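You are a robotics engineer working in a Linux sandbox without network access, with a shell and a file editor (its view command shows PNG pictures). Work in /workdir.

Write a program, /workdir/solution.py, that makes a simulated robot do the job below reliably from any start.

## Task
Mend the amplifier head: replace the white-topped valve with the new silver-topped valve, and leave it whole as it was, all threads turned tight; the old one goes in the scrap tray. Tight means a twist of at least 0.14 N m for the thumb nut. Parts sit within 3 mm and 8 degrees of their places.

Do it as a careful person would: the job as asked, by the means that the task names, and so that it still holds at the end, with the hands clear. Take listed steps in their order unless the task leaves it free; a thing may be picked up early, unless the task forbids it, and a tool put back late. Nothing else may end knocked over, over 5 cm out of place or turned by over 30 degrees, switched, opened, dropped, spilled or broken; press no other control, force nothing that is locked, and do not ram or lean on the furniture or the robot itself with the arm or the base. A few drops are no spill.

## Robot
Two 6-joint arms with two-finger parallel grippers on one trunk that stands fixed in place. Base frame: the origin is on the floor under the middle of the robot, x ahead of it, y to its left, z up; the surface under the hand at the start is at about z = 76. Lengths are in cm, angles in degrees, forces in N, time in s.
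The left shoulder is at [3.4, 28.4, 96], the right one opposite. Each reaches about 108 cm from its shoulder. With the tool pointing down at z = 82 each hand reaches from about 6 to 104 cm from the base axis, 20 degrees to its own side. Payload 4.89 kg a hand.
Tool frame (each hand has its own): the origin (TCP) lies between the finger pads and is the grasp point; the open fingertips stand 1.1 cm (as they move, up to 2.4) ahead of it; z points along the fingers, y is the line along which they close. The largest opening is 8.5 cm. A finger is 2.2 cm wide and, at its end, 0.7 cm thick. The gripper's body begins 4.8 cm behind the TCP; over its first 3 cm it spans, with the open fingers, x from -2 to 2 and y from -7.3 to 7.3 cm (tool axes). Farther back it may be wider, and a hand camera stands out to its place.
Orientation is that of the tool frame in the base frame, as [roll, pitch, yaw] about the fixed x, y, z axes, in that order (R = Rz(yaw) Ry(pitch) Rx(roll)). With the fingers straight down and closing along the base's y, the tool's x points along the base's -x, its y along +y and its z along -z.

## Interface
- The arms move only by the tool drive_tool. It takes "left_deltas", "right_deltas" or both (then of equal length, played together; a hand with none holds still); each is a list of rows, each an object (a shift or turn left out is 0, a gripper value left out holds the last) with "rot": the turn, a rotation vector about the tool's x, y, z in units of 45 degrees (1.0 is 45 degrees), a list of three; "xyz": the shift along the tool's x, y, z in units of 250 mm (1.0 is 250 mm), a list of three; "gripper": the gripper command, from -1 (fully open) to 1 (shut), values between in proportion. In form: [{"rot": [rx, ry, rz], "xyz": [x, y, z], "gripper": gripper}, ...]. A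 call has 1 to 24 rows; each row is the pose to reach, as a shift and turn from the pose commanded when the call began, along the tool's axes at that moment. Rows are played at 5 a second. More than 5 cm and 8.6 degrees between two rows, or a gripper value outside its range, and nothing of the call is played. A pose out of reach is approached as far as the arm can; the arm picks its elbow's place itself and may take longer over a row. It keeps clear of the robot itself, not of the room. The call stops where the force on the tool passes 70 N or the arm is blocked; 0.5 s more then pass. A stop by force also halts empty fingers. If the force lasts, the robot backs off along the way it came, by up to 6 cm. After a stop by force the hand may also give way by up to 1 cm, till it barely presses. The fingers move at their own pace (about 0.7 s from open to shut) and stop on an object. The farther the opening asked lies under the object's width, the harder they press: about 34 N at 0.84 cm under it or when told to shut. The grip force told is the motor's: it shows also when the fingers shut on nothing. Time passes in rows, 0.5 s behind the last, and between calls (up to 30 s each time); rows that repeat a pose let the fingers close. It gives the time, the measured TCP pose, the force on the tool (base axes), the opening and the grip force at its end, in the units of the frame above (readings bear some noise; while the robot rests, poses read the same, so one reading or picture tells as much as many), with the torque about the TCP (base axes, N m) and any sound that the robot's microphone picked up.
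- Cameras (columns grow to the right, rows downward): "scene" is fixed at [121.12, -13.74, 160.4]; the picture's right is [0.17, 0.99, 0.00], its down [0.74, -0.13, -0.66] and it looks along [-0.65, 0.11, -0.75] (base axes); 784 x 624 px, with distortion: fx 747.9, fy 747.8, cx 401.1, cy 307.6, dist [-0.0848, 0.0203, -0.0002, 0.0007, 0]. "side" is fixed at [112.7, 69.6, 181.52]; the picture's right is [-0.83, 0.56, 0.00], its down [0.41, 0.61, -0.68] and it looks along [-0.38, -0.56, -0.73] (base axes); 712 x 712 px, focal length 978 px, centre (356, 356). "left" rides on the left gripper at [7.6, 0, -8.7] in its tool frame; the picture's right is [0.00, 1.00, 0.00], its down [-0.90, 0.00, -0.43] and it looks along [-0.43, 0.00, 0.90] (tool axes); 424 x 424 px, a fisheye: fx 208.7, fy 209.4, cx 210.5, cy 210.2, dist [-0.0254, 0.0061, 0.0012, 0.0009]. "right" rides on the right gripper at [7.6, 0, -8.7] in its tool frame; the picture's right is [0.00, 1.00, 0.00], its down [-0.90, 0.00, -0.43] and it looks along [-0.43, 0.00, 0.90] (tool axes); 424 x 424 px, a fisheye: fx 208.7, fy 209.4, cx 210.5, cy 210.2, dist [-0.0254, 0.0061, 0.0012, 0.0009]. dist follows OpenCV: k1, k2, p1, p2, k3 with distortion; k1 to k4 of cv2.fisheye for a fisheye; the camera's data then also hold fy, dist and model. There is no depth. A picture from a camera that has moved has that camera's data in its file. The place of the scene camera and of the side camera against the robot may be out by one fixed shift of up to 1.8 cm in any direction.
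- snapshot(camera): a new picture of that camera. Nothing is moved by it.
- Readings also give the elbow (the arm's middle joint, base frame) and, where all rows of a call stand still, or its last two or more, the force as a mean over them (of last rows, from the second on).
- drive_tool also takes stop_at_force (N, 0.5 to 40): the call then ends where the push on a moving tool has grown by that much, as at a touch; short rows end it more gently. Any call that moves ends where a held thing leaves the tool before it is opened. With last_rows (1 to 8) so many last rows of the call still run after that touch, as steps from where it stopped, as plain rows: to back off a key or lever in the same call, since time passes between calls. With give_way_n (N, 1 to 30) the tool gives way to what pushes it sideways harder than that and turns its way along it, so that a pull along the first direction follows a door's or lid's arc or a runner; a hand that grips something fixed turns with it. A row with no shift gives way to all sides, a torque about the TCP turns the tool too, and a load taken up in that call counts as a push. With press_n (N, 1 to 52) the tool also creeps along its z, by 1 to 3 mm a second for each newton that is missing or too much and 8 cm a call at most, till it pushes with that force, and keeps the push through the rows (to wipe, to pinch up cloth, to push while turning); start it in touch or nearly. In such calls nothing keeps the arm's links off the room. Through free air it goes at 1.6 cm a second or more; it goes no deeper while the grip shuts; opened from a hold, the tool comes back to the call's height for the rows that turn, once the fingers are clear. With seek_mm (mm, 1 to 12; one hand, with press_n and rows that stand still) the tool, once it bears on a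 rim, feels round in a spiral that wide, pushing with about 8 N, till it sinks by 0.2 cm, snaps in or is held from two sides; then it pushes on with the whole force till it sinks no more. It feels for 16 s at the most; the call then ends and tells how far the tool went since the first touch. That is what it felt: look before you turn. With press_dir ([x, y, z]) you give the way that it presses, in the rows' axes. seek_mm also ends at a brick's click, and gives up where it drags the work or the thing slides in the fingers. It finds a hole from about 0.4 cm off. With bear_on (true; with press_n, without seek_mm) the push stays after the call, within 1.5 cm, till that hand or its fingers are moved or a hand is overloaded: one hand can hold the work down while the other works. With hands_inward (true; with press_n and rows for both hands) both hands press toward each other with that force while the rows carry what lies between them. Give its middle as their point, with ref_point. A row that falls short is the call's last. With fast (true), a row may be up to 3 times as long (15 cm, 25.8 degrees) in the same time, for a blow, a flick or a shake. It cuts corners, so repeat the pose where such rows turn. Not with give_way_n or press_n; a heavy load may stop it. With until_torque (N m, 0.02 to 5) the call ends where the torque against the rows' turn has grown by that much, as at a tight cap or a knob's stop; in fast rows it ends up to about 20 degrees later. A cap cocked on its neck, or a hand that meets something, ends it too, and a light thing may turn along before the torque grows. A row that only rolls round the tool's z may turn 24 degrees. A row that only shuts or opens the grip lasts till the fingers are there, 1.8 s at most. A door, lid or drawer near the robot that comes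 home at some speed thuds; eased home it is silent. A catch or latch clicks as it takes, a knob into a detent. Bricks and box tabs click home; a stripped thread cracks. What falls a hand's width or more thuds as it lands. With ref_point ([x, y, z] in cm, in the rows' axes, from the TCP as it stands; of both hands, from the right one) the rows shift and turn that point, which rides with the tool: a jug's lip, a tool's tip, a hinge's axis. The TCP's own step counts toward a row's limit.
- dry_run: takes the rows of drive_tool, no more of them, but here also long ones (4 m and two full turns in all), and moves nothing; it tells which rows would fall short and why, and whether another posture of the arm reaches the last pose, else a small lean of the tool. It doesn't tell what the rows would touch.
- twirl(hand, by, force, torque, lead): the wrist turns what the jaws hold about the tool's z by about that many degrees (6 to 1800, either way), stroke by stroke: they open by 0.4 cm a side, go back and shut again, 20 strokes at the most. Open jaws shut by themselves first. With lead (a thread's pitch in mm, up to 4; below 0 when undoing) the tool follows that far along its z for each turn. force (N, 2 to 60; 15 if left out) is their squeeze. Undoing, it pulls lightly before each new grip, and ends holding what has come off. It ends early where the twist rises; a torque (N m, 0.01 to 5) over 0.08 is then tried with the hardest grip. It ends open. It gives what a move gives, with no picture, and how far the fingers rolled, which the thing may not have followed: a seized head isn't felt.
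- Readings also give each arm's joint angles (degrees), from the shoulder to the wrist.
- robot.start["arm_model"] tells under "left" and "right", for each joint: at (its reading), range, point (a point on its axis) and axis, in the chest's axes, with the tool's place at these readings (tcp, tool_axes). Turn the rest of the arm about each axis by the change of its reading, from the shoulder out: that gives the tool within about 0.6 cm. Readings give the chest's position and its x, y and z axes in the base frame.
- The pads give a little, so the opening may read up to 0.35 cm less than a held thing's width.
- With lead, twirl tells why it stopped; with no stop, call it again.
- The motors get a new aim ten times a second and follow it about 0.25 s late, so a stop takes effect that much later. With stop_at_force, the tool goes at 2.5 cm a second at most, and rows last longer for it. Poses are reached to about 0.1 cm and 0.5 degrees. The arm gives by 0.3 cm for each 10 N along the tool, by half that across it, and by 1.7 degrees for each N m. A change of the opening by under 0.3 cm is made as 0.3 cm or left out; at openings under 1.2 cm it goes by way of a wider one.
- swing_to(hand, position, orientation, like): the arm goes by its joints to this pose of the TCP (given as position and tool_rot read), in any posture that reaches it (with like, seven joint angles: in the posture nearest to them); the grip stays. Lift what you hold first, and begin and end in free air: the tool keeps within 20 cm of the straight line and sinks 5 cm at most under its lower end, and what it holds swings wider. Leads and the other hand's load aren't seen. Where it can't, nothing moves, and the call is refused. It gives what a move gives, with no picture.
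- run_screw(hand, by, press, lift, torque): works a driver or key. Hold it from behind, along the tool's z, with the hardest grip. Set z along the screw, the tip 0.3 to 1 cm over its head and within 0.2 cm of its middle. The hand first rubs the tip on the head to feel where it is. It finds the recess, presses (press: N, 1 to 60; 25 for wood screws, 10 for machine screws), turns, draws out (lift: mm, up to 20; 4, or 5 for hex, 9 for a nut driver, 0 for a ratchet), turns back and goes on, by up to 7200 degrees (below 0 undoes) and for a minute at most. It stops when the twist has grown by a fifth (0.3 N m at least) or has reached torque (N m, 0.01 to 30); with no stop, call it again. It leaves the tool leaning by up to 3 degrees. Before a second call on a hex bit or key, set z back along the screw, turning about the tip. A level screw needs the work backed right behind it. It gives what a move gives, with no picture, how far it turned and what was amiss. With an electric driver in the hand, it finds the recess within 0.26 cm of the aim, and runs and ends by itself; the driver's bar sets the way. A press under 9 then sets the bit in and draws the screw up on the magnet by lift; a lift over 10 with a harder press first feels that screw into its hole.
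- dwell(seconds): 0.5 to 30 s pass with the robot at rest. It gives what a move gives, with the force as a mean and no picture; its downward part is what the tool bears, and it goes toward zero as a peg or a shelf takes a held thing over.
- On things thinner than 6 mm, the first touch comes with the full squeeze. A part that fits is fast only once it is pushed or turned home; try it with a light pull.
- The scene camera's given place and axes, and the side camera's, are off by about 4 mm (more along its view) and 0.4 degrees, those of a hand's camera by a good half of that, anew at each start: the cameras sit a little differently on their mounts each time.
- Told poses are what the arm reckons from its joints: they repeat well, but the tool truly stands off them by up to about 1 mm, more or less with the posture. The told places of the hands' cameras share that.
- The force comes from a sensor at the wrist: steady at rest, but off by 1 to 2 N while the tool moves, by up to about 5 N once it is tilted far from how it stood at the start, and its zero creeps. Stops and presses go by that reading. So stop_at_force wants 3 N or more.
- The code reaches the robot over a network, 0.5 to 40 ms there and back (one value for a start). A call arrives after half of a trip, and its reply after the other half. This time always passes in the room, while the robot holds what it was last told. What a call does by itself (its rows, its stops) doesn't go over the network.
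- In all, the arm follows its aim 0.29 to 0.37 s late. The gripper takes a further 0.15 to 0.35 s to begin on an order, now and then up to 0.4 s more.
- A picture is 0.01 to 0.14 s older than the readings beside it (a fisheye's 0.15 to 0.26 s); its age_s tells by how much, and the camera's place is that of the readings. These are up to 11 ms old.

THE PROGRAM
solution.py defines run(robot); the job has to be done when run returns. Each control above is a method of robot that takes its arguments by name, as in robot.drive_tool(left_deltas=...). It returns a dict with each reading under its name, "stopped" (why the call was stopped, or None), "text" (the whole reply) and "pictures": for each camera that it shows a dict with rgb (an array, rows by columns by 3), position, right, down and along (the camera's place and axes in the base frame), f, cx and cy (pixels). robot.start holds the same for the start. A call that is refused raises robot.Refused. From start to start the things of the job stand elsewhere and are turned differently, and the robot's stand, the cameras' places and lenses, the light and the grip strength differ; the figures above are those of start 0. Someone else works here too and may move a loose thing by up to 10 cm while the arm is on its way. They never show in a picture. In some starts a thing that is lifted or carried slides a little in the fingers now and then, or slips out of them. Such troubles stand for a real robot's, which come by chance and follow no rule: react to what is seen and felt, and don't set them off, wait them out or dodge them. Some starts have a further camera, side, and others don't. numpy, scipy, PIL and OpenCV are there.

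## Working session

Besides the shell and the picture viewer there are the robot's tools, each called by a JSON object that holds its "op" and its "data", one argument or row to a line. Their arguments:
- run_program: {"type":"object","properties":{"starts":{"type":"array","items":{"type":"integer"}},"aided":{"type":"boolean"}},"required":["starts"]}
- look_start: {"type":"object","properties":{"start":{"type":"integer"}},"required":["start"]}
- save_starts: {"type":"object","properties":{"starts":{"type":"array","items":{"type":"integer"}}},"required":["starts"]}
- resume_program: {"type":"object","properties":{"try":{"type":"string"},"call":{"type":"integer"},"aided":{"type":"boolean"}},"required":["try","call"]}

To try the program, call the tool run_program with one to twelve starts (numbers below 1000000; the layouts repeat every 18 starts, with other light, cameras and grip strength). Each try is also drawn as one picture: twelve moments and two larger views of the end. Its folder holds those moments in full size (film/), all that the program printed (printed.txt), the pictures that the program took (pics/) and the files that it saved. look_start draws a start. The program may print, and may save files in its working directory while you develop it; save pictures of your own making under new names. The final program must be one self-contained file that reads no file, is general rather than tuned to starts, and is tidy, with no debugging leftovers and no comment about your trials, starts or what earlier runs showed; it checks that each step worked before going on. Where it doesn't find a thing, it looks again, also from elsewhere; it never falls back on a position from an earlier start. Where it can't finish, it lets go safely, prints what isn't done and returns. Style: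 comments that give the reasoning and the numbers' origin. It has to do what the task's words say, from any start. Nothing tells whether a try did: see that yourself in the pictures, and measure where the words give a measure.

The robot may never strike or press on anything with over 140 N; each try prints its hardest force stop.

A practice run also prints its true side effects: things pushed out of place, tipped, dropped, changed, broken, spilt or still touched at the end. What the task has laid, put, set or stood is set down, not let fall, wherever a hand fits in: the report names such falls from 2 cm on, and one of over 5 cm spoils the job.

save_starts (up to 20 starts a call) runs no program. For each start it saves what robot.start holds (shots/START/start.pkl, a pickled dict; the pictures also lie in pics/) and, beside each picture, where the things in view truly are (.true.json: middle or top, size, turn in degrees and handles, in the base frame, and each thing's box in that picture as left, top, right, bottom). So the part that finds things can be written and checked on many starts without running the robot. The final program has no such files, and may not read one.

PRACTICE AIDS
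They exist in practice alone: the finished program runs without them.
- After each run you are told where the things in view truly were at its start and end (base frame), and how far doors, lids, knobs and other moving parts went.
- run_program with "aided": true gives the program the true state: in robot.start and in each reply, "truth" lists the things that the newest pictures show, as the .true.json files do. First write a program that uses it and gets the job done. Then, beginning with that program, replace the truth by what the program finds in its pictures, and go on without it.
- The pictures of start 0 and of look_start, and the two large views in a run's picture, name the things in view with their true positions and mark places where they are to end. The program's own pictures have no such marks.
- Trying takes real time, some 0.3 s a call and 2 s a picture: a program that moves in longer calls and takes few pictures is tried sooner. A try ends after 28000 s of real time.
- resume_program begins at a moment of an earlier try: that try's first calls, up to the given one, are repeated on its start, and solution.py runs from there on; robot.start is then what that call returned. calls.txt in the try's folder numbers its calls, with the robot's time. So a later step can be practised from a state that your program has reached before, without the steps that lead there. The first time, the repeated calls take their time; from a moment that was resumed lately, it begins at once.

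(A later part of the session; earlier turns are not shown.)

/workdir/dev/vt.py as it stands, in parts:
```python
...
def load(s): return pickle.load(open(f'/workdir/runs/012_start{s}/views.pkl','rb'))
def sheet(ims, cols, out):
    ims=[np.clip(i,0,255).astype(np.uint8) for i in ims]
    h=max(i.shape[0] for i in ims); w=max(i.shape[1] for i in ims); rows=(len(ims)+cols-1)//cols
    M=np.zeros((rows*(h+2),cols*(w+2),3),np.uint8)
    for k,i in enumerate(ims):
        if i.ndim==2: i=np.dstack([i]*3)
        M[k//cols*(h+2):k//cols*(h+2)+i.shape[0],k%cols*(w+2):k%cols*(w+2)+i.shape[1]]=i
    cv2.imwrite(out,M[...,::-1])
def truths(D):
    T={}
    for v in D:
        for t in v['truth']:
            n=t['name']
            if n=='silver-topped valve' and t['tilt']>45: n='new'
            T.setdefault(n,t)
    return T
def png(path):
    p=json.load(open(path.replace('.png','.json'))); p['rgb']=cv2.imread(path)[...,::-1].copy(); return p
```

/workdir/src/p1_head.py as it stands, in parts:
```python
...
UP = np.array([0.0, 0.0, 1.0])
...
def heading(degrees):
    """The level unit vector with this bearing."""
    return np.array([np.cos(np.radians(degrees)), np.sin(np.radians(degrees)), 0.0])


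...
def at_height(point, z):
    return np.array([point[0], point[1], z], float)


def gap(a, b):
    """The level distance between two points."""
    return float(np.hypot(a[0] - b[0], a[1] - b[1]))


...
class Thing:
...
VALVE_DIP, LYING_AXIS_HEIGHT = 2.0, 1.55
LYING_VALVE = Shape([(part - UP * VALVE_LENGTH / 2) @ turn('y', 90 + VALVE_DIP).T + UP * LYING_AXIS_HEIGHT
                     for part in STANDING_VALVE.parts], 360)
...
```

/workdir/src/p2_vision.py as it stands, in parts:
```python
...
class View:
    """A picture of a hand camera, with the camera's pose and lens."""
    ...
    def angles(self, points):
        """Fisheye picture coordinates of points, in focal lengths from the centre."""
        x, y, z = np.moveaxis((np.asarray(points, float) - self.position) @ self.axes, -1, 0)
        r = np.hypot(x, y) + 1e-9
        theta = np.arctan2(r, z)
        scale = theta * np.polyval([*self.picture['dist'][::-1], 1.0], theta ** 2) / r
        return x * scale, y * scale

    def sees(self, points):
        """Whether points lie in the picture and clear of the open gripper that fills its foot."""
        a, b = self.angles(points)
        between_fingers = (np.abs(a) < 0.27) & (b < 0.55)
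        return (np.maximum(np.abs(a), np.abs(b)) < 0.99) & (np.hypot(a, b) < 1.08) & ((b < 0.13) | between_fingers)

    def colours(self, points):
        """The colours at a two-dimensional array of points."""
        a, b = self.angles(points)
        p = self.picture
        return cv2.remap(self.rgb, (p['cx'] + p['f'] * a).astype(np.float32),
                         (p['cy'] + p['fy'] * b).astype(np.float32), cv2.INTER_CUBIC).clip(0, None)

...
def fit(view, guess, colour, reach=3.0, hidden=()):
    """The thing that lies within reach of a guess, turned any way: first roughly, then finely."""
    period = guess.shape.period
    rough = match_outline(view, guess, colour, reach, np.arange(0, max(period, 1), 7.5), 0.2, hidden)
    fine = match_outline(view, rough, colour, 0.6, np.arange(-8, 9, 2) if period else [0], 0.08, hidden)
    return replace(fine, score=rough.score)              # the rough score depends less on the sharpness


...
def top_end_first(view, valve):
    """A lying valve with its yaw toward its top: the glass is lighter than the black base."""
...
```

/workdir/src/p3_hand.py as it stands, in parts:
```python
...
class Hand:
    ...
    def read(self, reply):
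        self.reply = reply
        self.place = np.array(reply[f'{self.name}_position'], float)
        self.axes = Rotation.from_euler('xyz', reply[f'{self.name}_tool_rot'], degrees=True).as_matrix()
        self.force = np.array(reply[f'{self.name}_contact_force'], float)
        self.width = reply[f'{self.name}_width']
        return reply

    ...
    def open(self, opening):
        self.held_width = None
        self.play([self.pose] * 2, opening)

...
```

View /workdir/runs/014_start0/film.png

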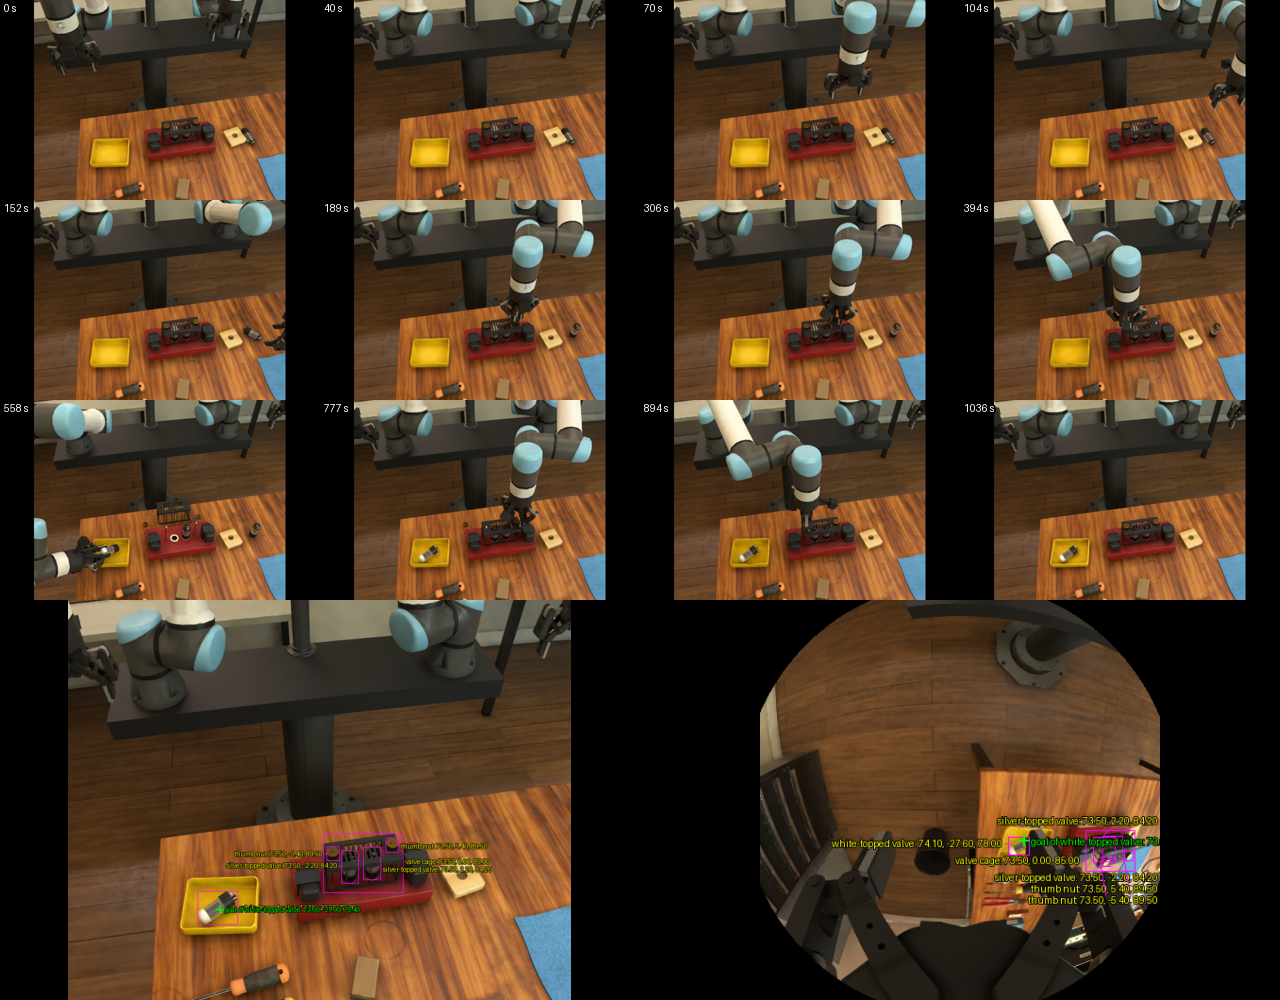

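```bash
cd /workdir; ls runs/014_start3/pics | head -60 | tr '\n' ' '; cat dev/vt.py; cat dev/mont.py; grep -n 'snap' runs/014_start3/log.txt | sed -n '14,30p' | tr '\n' ' '
```

```text
000_left.json 000_left.png 000_right.json 000_right.png 000_scene.json 000_scene.png 000_side.json 000_side.png 005_right.json 005_right.png 008_right.json 008_right.png 012_right.json 012_right.png 016_right.json 016_right.png 019_right.json 019_right.png 023_right.json 023_right.png 028_right.json 028_right.png 031_right.json 031_right.png 036_left.json 036_left.png 040_left.json 040_left.png 044_left.json 044_left.png 047_left.json 047_left.png 051_left.json 051_left.png 056_left.json 056_left.png 059_left.json 059_left.png 063_left.json 063_left.png 066_left.json 066_left.png 070_left.json 070_left.png 075_left.json 075_left.png 080_left.json 080_left.png 083_left.json 083_left.png 087_left.json 087_left.png 092_left.json 092_left.png 109_left.json 109_left.png 113_left.json 113_left.png 116_left.json 116_left.png import sys,pickle,glob,json
exec(open('/workdir/src/p1_head.py').read()); exec(open('/workdir/src/p2_vision.py').read())
np.set_printoptions(precision=2,suppress=True,linewidth=200)
def load(s): return pickle.load(open(f'/workdir/runs/012_start{s}/views.pkl','rb'))
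def sheet(ims, cols, out):
    ims=[np.clip(i,0,255).astype(np.uint8) for i in ims]
    h=max(i.shape[0] for i in ims); w=max(i.shape[1] for i in ims); rows=(len(ims)+cols-1)//cols
    M=np.zeros((rows*(h+2),cols*(w+2),3),np.uint8)
    for k,i in enumerate(ims):
        if i.ndim==2: i=np.dstack([i]*3)
        M[k//cols*(h+2):k//cols*(h+2)+i.shape[0],k%cols*(w+2):k%cols*(w+2)+i.shape[1]]=i
    cv2.imwrite(out,M[...,::-1])
def truths(D):
    T={}
    for v in D:
        for t in v['truth']:
            n=t['name']
            if n=='silver-topped valve' and t['tilt']>45: n='new'
            T.setdefault(n,t)
    return T
def png(path):
    p=json.load(open(path.replace('.png','.json'))); p['rgb']=cv2.imread(path)[...,::-1].copy(); return p
import sys,cv2,numpy as np
# mont.py out cols scale files...
out=sys.argv[1]; cols=int(sys.argv[2]); sc=float(sys.argv[3]); fs=sys.argv[4:]
ims=[]
for f in fs:
    im=cv2.imread(f); im=cv2.resize(im,None,fx=sc,fy=sc,interpolation=cv2.INTER_AREA if sc<1 else cv2.INTER_CUBIC)
    cv2.putText(im,f[-32:],(3,12),cv2.FONT_HERSHEY_SIMPLEX,0.4,(0,255,0),1); ims.append(im)
h=max(i.shape[0] for i in ims); w=max(i.shape[1] for i in ims)
rows=(len(ims)+cols-1)//cols
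M=np.zeros((rows*h,cols*w,3),np.uint8)
for k,i in enumerate(ims):
    M[k//cols*h:k//cols*h+i.shape[0],k%cols*w:k%cols*w+i.shape[1]]=i
cv2.imwrite(out,M)
50: 46 [69] snap left 53: 49 [72] snap left 56: 52 [74] snap left 60: 55 [77] snap left 63: 58 [81] snap left 69: 62 [89] snap left 76: 66 [96] snap left 80: 69 [98] snap left 83: 72 [103] snap left 89: 76 [111] snap left 106: 90 [137] snap left 110: 93 [139] snap left 113: 96 [144] snap left 117: 99 [148] snap left 121: 102 [151] snap left 124: 105 [156] snap left 128: 108 [160] snap left 
```

```bash
cd /workdir; P=runs/014_start3/pics; python3 dev/mont.py /tmp/a.png 3 1.0 $P/092_left.png $P/109_left.png $P/113_left.png $P/116_left.png $P/120_left.png $P/124_left.png; ls $P | sed -n '61,80p' | tr '\n' ' '; cat $P/113_left.json
```

```text
120_left.json 120_left.png 123_left.json 123_left.png 127_left.json 127_left.png 130_left.json 130_left.png 134_left.json 134_left.png 137_left.json 137_left.png 141_left.json 141_left.png 145_right.json 145_right.png 149_right.json 149_right.png 152_right.json 152_right.png {"position": [55.74, 35.18, 104.04], "right": [-0.0076, 1.0, -0.0024], "down": [0.9021, 0.0079, 0.4313], "along": [0.4313, 0.0011, -0.9021], "f": 208.7, "cx": 210.5, "cy": 210.2, "fy": 209.4, "dist": [-0.0254, 0.0061, 0.0012, 0.0009], "model": "fisheye", "age_s": 0.243}[ WARN:0@0.039] global loadsave.cpp:275 findDecoder imread_('runs/014_start3/pics/124_left.png'): can't open/read file: check file path/integrity
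Traceback (most recent call last):
  File "/workdir/dev/mont.py", line 6, in <module>
    im=cv2.imread(f); im=cv2.resize(im,None,fx=sc,fy=sc,interpolation=cv2.INTER_AREA if sc<1 else cv2.INTER_CUBIC)
                         ~~~~~~~~~~^^^^^^^^^^^^^^^^^^^^^^^^^^^^^^^^^^^^^^^^^^^^^^^^^^^^^^^^^^^^^^^^^^^^^^^^^^^^^^^
cv2.error: OpenCV(4.12.0) /io/opencv/modules/imgproc/src/resize.cpp:4208: error: (-215:Assertion failed) !ssize.empty() in function 'resize'
```

View /tmp/a.png

```text
The path /tmp/a.png does not exist. Please provide a valid path.
```

```bash
cd /workdir; P=runs/014_start3/pics; python3 dev/mont.py /tmp/a.png 3 1.0 $P/092_left.png $P/109_left.png $P/113_left.png $P/116_left.png $P/149_right.png $P/152_right.png
```

```text
(no output)
```

View /tmp/a.png

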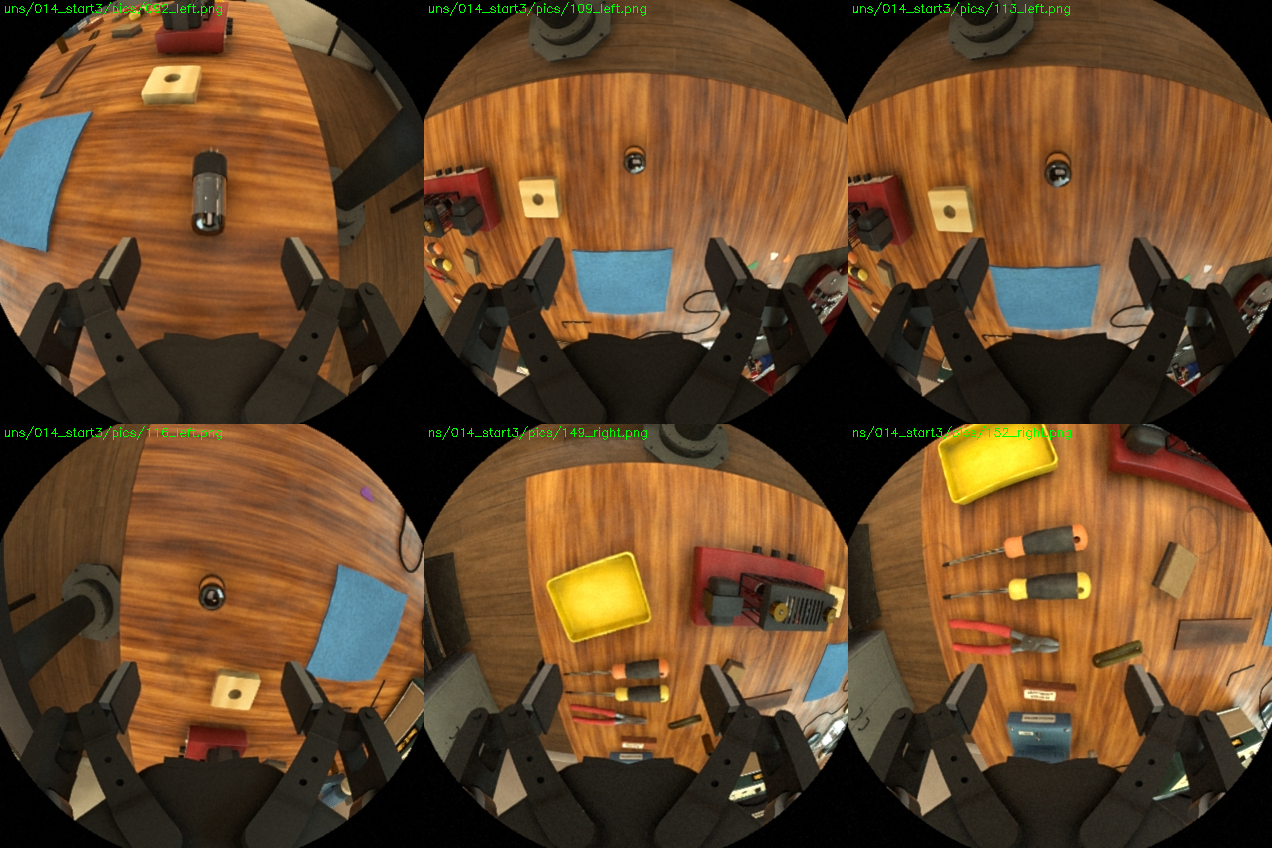

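```bash
cd /workdir; cat > /tmp/z.py <<'E'
exec(open('/workdir/dev/vt.py').read())
import re
ims=[]
def crop(path, pt, half=32):
    p=png(path); v=View(p); a,b=v.angles(np.array(pt)); u,w=int(p['cx']+p['f']*a),int(p['cy']+p['fy']*b)
    im=np.pad(p['rgb'],((half,half),(half,half),(0,0)))[w:w+2*half,u:u+2*half]
    return cv2.resize(im,None,fx=3.2,fy=3.2,interpolation=cv2.INTER_CUBIC)
for s in (0,1,3,4):
    log=open(f'/workdir/runs/014_start{s}/log.txt').read().split('\n')
    pics=sorted(glob.glob(f'/workdir/runs/014_start{s}/pics/*_*.png'))[:]
    pics=[p for p in pics if '/000_' not in p]
    snaps=[int(l[1:].split()[0]) for l in log if ' snap ' in l and l.startswith(' ')]
    assert len(snaps)==len(pics),(len(snaps),len(pics))
    n=0
    for l in log:
        m=re.match(r'\*(\d+) .*truth new valve.*\(\(\[([^\]]*)\] \S+ 0\)\)',l)
        if m or (s==3 and l.startswith('*96 ')):
            c=int(l[1:].split()[0]); pt=[float(x) for x in m.group(2).split()] if m else [62,35,80]
            if pt[2]>81: continue
            k=snaps.index(c)
            for j in ((k-2,k-1,k) if n==0 else (k-1,k)):
                ims.append(crop(pics[j],pt))
            n+=1
    while len(ims)%7: ims.append(np.zeros_like(ims[0]))
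sheet(ims,7,'/tmp/a.png')
E
python3 /tmp/z.py
```

```text
(no output)
```

View /tmp/a.png

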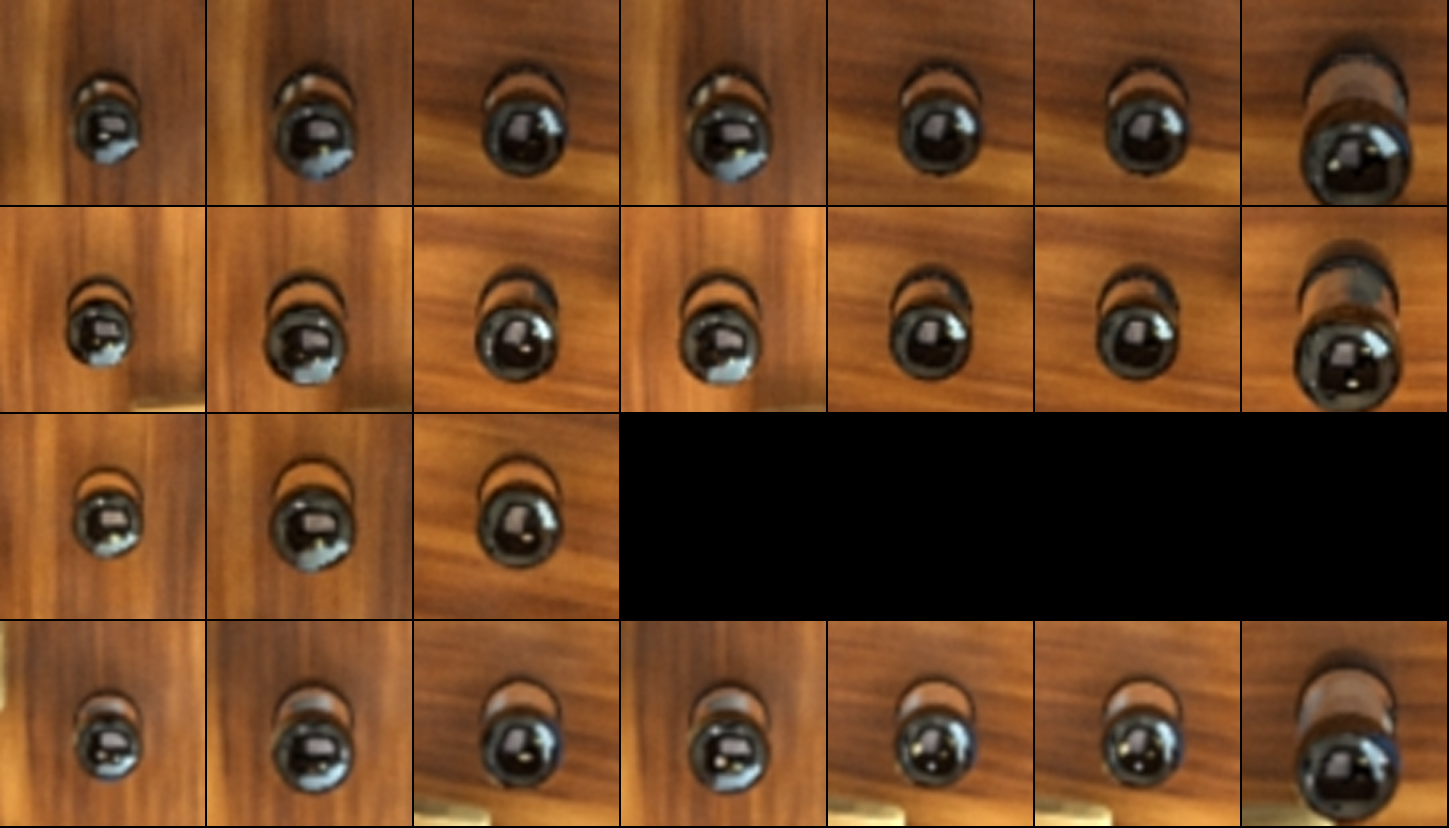

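```bash
cd /workdir; cat >> dev/vt.py <<'E'
import re
def run_pics(run):
    """call number -> picture path"""
    log=open(f'/workdir/runs/{run}/log.txt').read().split('\n')
    pics=[p for p in sorted(glob.glob(f'/workdir/runs/{run}/pics/*_*.png'), key=lambda p:int(p.split('/')[-1].split('_')[0])) if '/000_' not in p]
    snaps=[int(l[1:].split()[0]) for l in log if ' snap ' in l and l.startswith(' ')]
    assert len(snaps)==len(pics),(len(snaps),len(pics))
    return dict(zip(snaps,pics)),log
E
cat > /tmp/z.py <<'E'
exec(open('/workdir/dev/vt.py').read())
def prof(view, valve):
    ahead, aside = heading(valve.yaw), heading(valve.yaw + 90)
    along, across = np.meshgrid(np.arange(-5,5.1,0.5), np.linspace(-0.8, 0.8, 9))
    skin = valve.place + UP * (LYING_AXIS_HEIGHT + 1.0) + across[..., None] * aside + along[...,None]*ahead
    return np.median(view.colours(skin).min(axis=-1),axis=0)
for s in range(12):
    D=load(s); T=truths(D)
    if 'new' not in T: continue
    n=0
    for v in D:
        p=v['pic'] if 'pic' in v else v['picture']
        view=View(p); c=np.array(T['new']['centre'])
        if not view.sees(c) or gap(view.position,c)>16: continue
        f=top_end_first(view,fit(view,Thing(LYING_VALVE,at_height(c,76)),is_grey,1.5))
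        print(s,f'{f.score:.2f}',' '.join(f'{x:3.0f}' for x in prof(view,f))); n+=1
        if n>1: break
P,log=run_pics('014_start3')
for c in (124,127,130,133,148,157,160):
    view=View(png(P[c]))
    for pl in ((90.3,-25,76),(84.2,-24.6,76)):
        f=top_end_first(view,fit(view,Thing(LYING_VALVE,np.array(pl,float)),is_grey,1.5))
        print('S',f'{f.score:.2f}',' '.join(f'{x:3.0f}' for x in prof(view,f)))
E
python3 -c "
import pickle;D=pickle.load(open('/workdir/runs/012_start0/views.pkl','rb'));print(len(D),D[0].keys())"; python3 /tmp/z.py
```

```text
Traceback (most recent call last):
  File "<string>", line 2, in <module>
    import pickle;D=pickle.load(open('/workdir/runs/012_start0/views.pkl','rb'));print(len(D),D[0].keys())
                                                                                              ~^^^
KeyError: 0
Traceback (most recent call last):
  File "/tmp/z.py", line 8, in <module>
    D=load(s); T=truths(D)
                 ~~~~~~^^^
  File "<string>", line 16, in truths
TypeError: string indices must be integers, not 'str'
```

```bash
cd /workdir; python3 -c "
import pickle;D=pickle.load(open('/workdir/runs/012_start0/views.pkl','rb'));print(list(D)); 
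k=list(D)[0]; print(type(D[k]), list(D[k])[:20] if isinstance(D[k],dict) else len(D[k]))
for k in D:
  if isinstance(D[k],list): print(k, len(D[k]), list(D[k][0]) if isinstance(D[k][0],dict) else type(D[k][0]))
"
```

```text
['start', 'data']
<class 'dict'> ['stopped', 'text', 'time_s', 'left_position', 'left_tool_rot', 'left_contact_force', 'left_moment', 'left_width', 'left_grasp_force', 'left_joint angles', 'left_elbow', 'right_position', 'right_tool_rot', 'right_contact_force', 'right_moment', 'right_width', 'right_grasp_force', 'right_joint angles', 'right_elbow', 'chest position']
data 18 ['tag', 'hand', 'pic', 'p', 'R', 'w', 'truth']
```

```bash
cd /workdir; sed -i "s/D=load(s); T/D=load(s)['data']; T/" /tmp/z.py; python3 /tmp/z.py
```

```text
0 0.70  45  42  40  36  22  35  32  35  43  69  67  68  66  70  60  44  84  51  40  40  42
0 0.78  32  25  39  43  27  28  31  33  40  82  75  75  75  73  72  55  66  59  39  42  43
1 0.65  37  38  37  38  28  27  30  40  77  68  79  76  75  73  61  55  48  31  32  39  38
1 0.74  37  34  37  39  36  29  32  36  39  97  81  82  73  71  73  71 100  48  44  44  43
2 0.66  43  39  37  53  71  32  36  38  51  98  99  99  90  89  88  71  61 134  54  44  44
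2 0.70  40  38  31  50  47  35  36  38  49  97  85  87  87  86  86  64  77  97  54  55  58
3 0.72  68  27  30  48  40  29  34  36  48  72  69  71  70  68  69  77  91  81  42  52  47
3 0.77  35  24  23  39  27  27  29  31  49  74  63  69  73  76  68  84  99  51  40  38  36
4 0.69  42  42  47  88  56  50  49  45  73  82  82  86  87  82  83  45  63  33  34  42  47
4 0.75  36  34  40  58  42  43  41  38  76  89  90  92  95  90  85  50  25  22  31  35  39
5 0.78  29  31  38  52  31  32  40  43  51 103  89  92  87  83  82  81 102  91  67  60  61
5 0.80  30  25  36  30  28  31  34  35  44  87  88  87  85  85  83  73  61  76  62  59  59
6 0.70  43  38  43 122  88  44  40  37  43  83  65  75  79  80  79  48  26  30  21  26  31
6 0.74  32  35  52  79  35  36  34  29  29  62  65  66  65  63  59  40  27  20  21  24  31
7 0.77  26  22  23  34  38  46  43  44  39  71  68  66  71  67  66  63  17  24  40  39  41
7 0.78  38  39  45  70  66  53  51  47  46  75  71  67  78  75  79  70  28  26  15  42  42
8 0.67  37  45  41  29  27  28  29  45  84  75  69  69  70  70  61  43  58  35  37  46  38
8 0.72  37  42  38  46  59  31  35  37  43  84  81  83  82  82  83  82  82  76  51  45  40
9 0.70  48  48  58  87  67  59  52  39  58  67  64  66  69  69  70  41  43  30  21   9  19
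9 0.69  42  45  48  77  53  50  47  44  65  77  70  74  75  74  76  37  46  31  20  26  33
10 0.69  48  43  46  90  94  41  44  43  48  76  72  66  64  64  71  79  69  28  13  31  23
10 0.75  42  40  38  78  68  38  41  42  54  71  67  69  68  71  68  50  38  18   9  24  27
11 0.64  37  42  40  36  32  32  31  54  80  65  67  69  67  71  61  59  47  24  32  32  37
11 0.70  41  37  49  77  53  35  38  40  58  91  84  79  77  74  75  69  58  34  46  48  50
S 0.58  85  81  48  39  43  43  42  44  45  45  47  51  53  52  43  74  79  91  46  30  34
S 0.55  79  71  47  40  41  42  41  47  50  50  53  53  58  56  51  57  79  58  36  41  33
S 0.64  78  71  68  37  41  44  42  50  47  49  48  55  57  55  54  55  62  83  61  44  42
S 0.59  70  66  67  42  44  47  44  46  49  49  47  49  55  55  49  44  67  62  41  44  48
S 0.63  67  70  70  73  36  41  42  39  44  43  44  43  48  52  51  52  48  66  83  82  42
S 0.61  68  64  34  42  42  43  41  45  46  45  43  45  48  49  39  53  61  54  49  48  47
S 0.65  56  59  58  64  37  36  38  34  37  40  41  40  44  48  49  51  52  54  58  74  47
S 0.52  32  23  21  23  24  18  38  47  50  46  43  45  44  46  39  40  40  40  39  62  57
S 0.65  84  99  83  56  57  54  53  56  56  54  55  58  61  59  61  65  66  75  39  30  28
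S 0.62  72  67  58  43  46  49  47  49  50  49  46  51  55  51  45  56  69  59  39  44  45
S 0.68  89  87  77  56  55  55  51  56  53  51  51  54  55  52  55  57  56  69  45  29  24
S 0.59  70  68  63  45  43  45  43  47  48  47  46  51  55  57  52  67  73  66  44  48  47
S 0.64  76  76  83  42  49  47  46  48  45  43  46  50  53  50  52  68  63  71  41  23  27
S 0.60  45  59  64  64  64  32  39  41  41  41  44  46  45  45  45  49  46  41  43  63  57
```

```bash
cd /workdir; for s in 0 1 4; do echo == $s; grep '^[*!]' runs/014_start$s/log.txt | grep -E 'stopped in|touch|seek|felt|cage end|rubbed|pushed|again|hole|disc|rolled' | sed -E 's/o=None//; s/gf=[^ ]* //; s/ lead=[^ ]* force=15//' | cut -c1-250 | tail -n +1 | grep -v 'by=-120' | grep -v 'come off' ; done | sed -n '20,$p'; grep -h 'until_torque' runs/0*/log.txt | grep -v 'until_torque=0.08 *$' | cut -c90-330 | sort | uniq | head
```

```text
*411 [875] nut touch [ 0.05  0.04 -0.58]
!412 [894] r [73.43 -5.38 92.1 ]  w=3.16 f=[ 1.  -0.7 -0.3] m=0.01 by=280 torque=0.22 fingers rolled=280.00 strokes=3 
!422 [917] r 14x [73.34 -5.42 91.93] -132 0 err [ 0.08  0.02 -0.01]  w=2.05 f=[ 0.9 -0.6  0.1] m=0.01 until_torque=0.08 stopped in row 13 (right hand)=the held thing left the tool; the commanded pose is now the measured one stopped in row 13 (right h
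!423 [977] r [73.41 -5.35 91.74]  w=3.16 f=[ 0.6 -0.2 -0.7] m=0.01 by=900 torque=0.22 fingers rolled=900.00 strokes=6 
!424 [1021] r [73.45 -5.33 91.61]  w=3.16 f=[ 0.9 -0.2 -0.6] m=0.01 by=900 torque=0.22 fingers rolled=412.00 strokes=5 the twist at the wrist rose to the torque asked for
*431 [1031] nut felt 92.47 92.48
== 1
*86 [133] nut felt 92.52
*136 [274] nut felt 92.56
*193 [429] cage felt (91.38 91.35)
*258 [540] valve touch [0.01 0.   0.19]
*259 [543] valve pushed [-0.12  0.04  0.01] snap
*267 [551] cage hole 0.85 [-0.02 -0.14  0.  ] 0.10
*277 [570] cage touch [-0.02 -0.05  1.39]
!278 [578] l 4x [83.59  4.89 89.89] -90 -0 err [-0.16  0.15 -1.36]  w=5.57 f=[ 0.4 -0.9 -0.3] m=0.01 press_n=10 seek_mm=5 the left tool went since the first touch=(-0.16 0.15 -0.26) stopped in row 4 (left hand)=it sank and bears again, or is held fro
*278 [578] cage seek [-0.18  0.1   0.03]
*287 [594] cage end 0 -0.01
*294 [608] cage end 1 0.00
*299 [614] nut disc 0.59 [-0.27  0.05  1.1 ] 0.02
*308 [629] nut touch [-0.07  0.06  0.02]
!309 [633] l 4x [83.53 10.39 92.77] 0 -0 err [-0.22  0.02 -0.6 ]  w=2.03 f=[-0.5 -0.2  0.6] m=0.0 press_n=6 seek_mm=4 the left tool went since the first touch=(-0.21 0.04 -0.59) stopped in row 4 (left hand)=it sank and bears again, or is held from tw
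*309 [633] nut seek [-0.29  0.08 -0.58]
!310 [652] l [83.49 10.41 92.09]  w=3.17 f=[ 0.4 -0.6  0.2] m=0.0 by=280 torque=0.22 fingers rolled=280.00 strokes=3 
!336 [746] l [83.5  10.42 91.66]  w=3.17 f=[ 0.5 -0.4  0.7] m=-0.01 by=900 torque=0.22 fingers rolled=312.00 strokes=4 the twist at the wrist rose to the torque asked for
*343 [759] nut felt 92.52 92.52
*349 [769] nut disc 0.43 [0.  0.  1.1] 0.06
*358 [784] nut touch [-0.01 -0.03 -0.54]
!359 [802] r [83.54 -0.4  92.15]  w=3.23 f=[1.1 0.5 0.1] m=-0.01 by=280 torque=0.22 fingers rolled=280.00 strokes=3 
!385 [902] r [83.55 -0.46 91.65]  w=3.23 f=[1.  0.1 0.3] m=0.0 by=900 torque=0.22 fingers rolled=415.00 strokes=5 the twist at the wrist rose to the torque asked for
*392 [912] nut felt 92.54 92.56
== 4
*109 [175] nut felt 92.55
*158 [325] nut felt 92.49
*215 [470] cage felt (91.31 91.37)
*279 [581] valve touch [-0.03 -0.01  0.1 ]
*280 [583] valve pushed [-0.07  0.02 -0.05] snap
*288 [592] cage hole 0.86 [-0.03 -0.15  0.  ] 0.07
*298 [612] cage touch [-0.    0.    0.21]
*307 [629] cage end 0 0.01
*314 [643] cage end 1 0.01
*319 [650] nut disc 0.73 [-0.08  0.    1.1 ] 0.03
*328 [666] nut touch [-0.04 -0.13 -0.52]
!329 [685] l [53.5   5.41 92.14]  w=3.15 f=[ 0.  -0.2 -0.9] m=0.01 by=280 torque=0.22 fingers rolled=280.00 strokes=3 
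!355 [790] l [53.54  5.38 91.72]  w=3.25 f=[-0.1 -0.4 -1.1] m=0.0 by=900 torque=0.22 fingers rolled=381.00 strokes=5 the twist at the wrist rose to the torque asked for
*362 [801] nut felt 92.56 92.55
*368 [810] nut disc 0.43 [-0.51  0.    1.1 ] 0.06
*377 [825] nut touch [ 0.02 -0.04  0.01]
!378 [830] r 4x [53.5  -5.61 92.76] -0 -0 err [-0.02  0.18 -0.57]  w=2.05 f=[-0.2  0.3  0.3] m=-0.01 press_n=6 seek_mm=4 the right tool went since the first touch=(-0.02 0.20 -0.57) stopped in row 4 (right hand)=it sank and bears again, or is held fr
*378 [830] nut seek [-0.    0.14 -0.56]
!379 [849] r [53.47 -5.41 92.1 ]  w=3.15 f=[-0.1  0.1 -0.7] m=-0.02 by=280 torque=0.22 fingers rolled=280.00 strokes=3 
!405 [954] r [53.43 -5.45 91.67]  w=3.15 f=[-0.3 -0.3 -0.9] m=-0.03 by=900 torque=0.22 fingers rolled=444.00 strokes=5 the twist at the wrist rose to the torque asked for
*412 [964] nut felt 92.49 92.49
.5 f=[ 1.6 -1.9 -0.1] m=-0.01 until_torque=0.08 right joints allow a turn about the tool's z of=(350.00 0.00) 
.8 f=[-0.1 -3.9  0.5] m=-0.03 until_torque=0.08 right joints allow a turn about the tool's z of=(350.00 0.00) 
3 f=[ 1.1 -2.9  0.4] m=-0.02 until_torque=0.08 right joints allow a turn about the tool's z of=(350.00 0.00) 
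3 f=[ 1.3 -2.1  0.4] m=-0.01 until_torque=0.08 right hand out of reach, approached as far as the arm can=row 1 (row 1: joint 6 at its end (1 is at the shoulder); short by 0.1 cm and 21.0 degrees) right joints allow a turn about the tool's z 
5 f=[-1.9 -3.   1.1] m=-0.02 until_torque=0.08 right joints allow a turn about the tool's z of=(350.00 0.00) 
6 f=[-2.7 -2.4  0.6] m=-0.01 until_torque=0.08 right joints allow a turn about the tool's z of=(350.00 0.00) 
=[ 0.  -4.   0.1] m=-0.04 until_torque=0.08 right joints allow a turn about the tool's z of=(350.00 0.00) 
=[ 0.2 -3.9  0.9] m=-0.03 until_torque=0.08 right joints allow a turn about the tool's z of=(350.00 0.00) 
=[ 0.8 -3.6 -0.3] m=-0.03 until_torque=0.08 left joints allow a turn about the tool's z of=(320.00 -20.00) 
=[ 1.  -3.8  0.2] m=-0.04 until_torque=0.08 left joints allow a turn about the tool's z of=(320.00 -20.00) 
```

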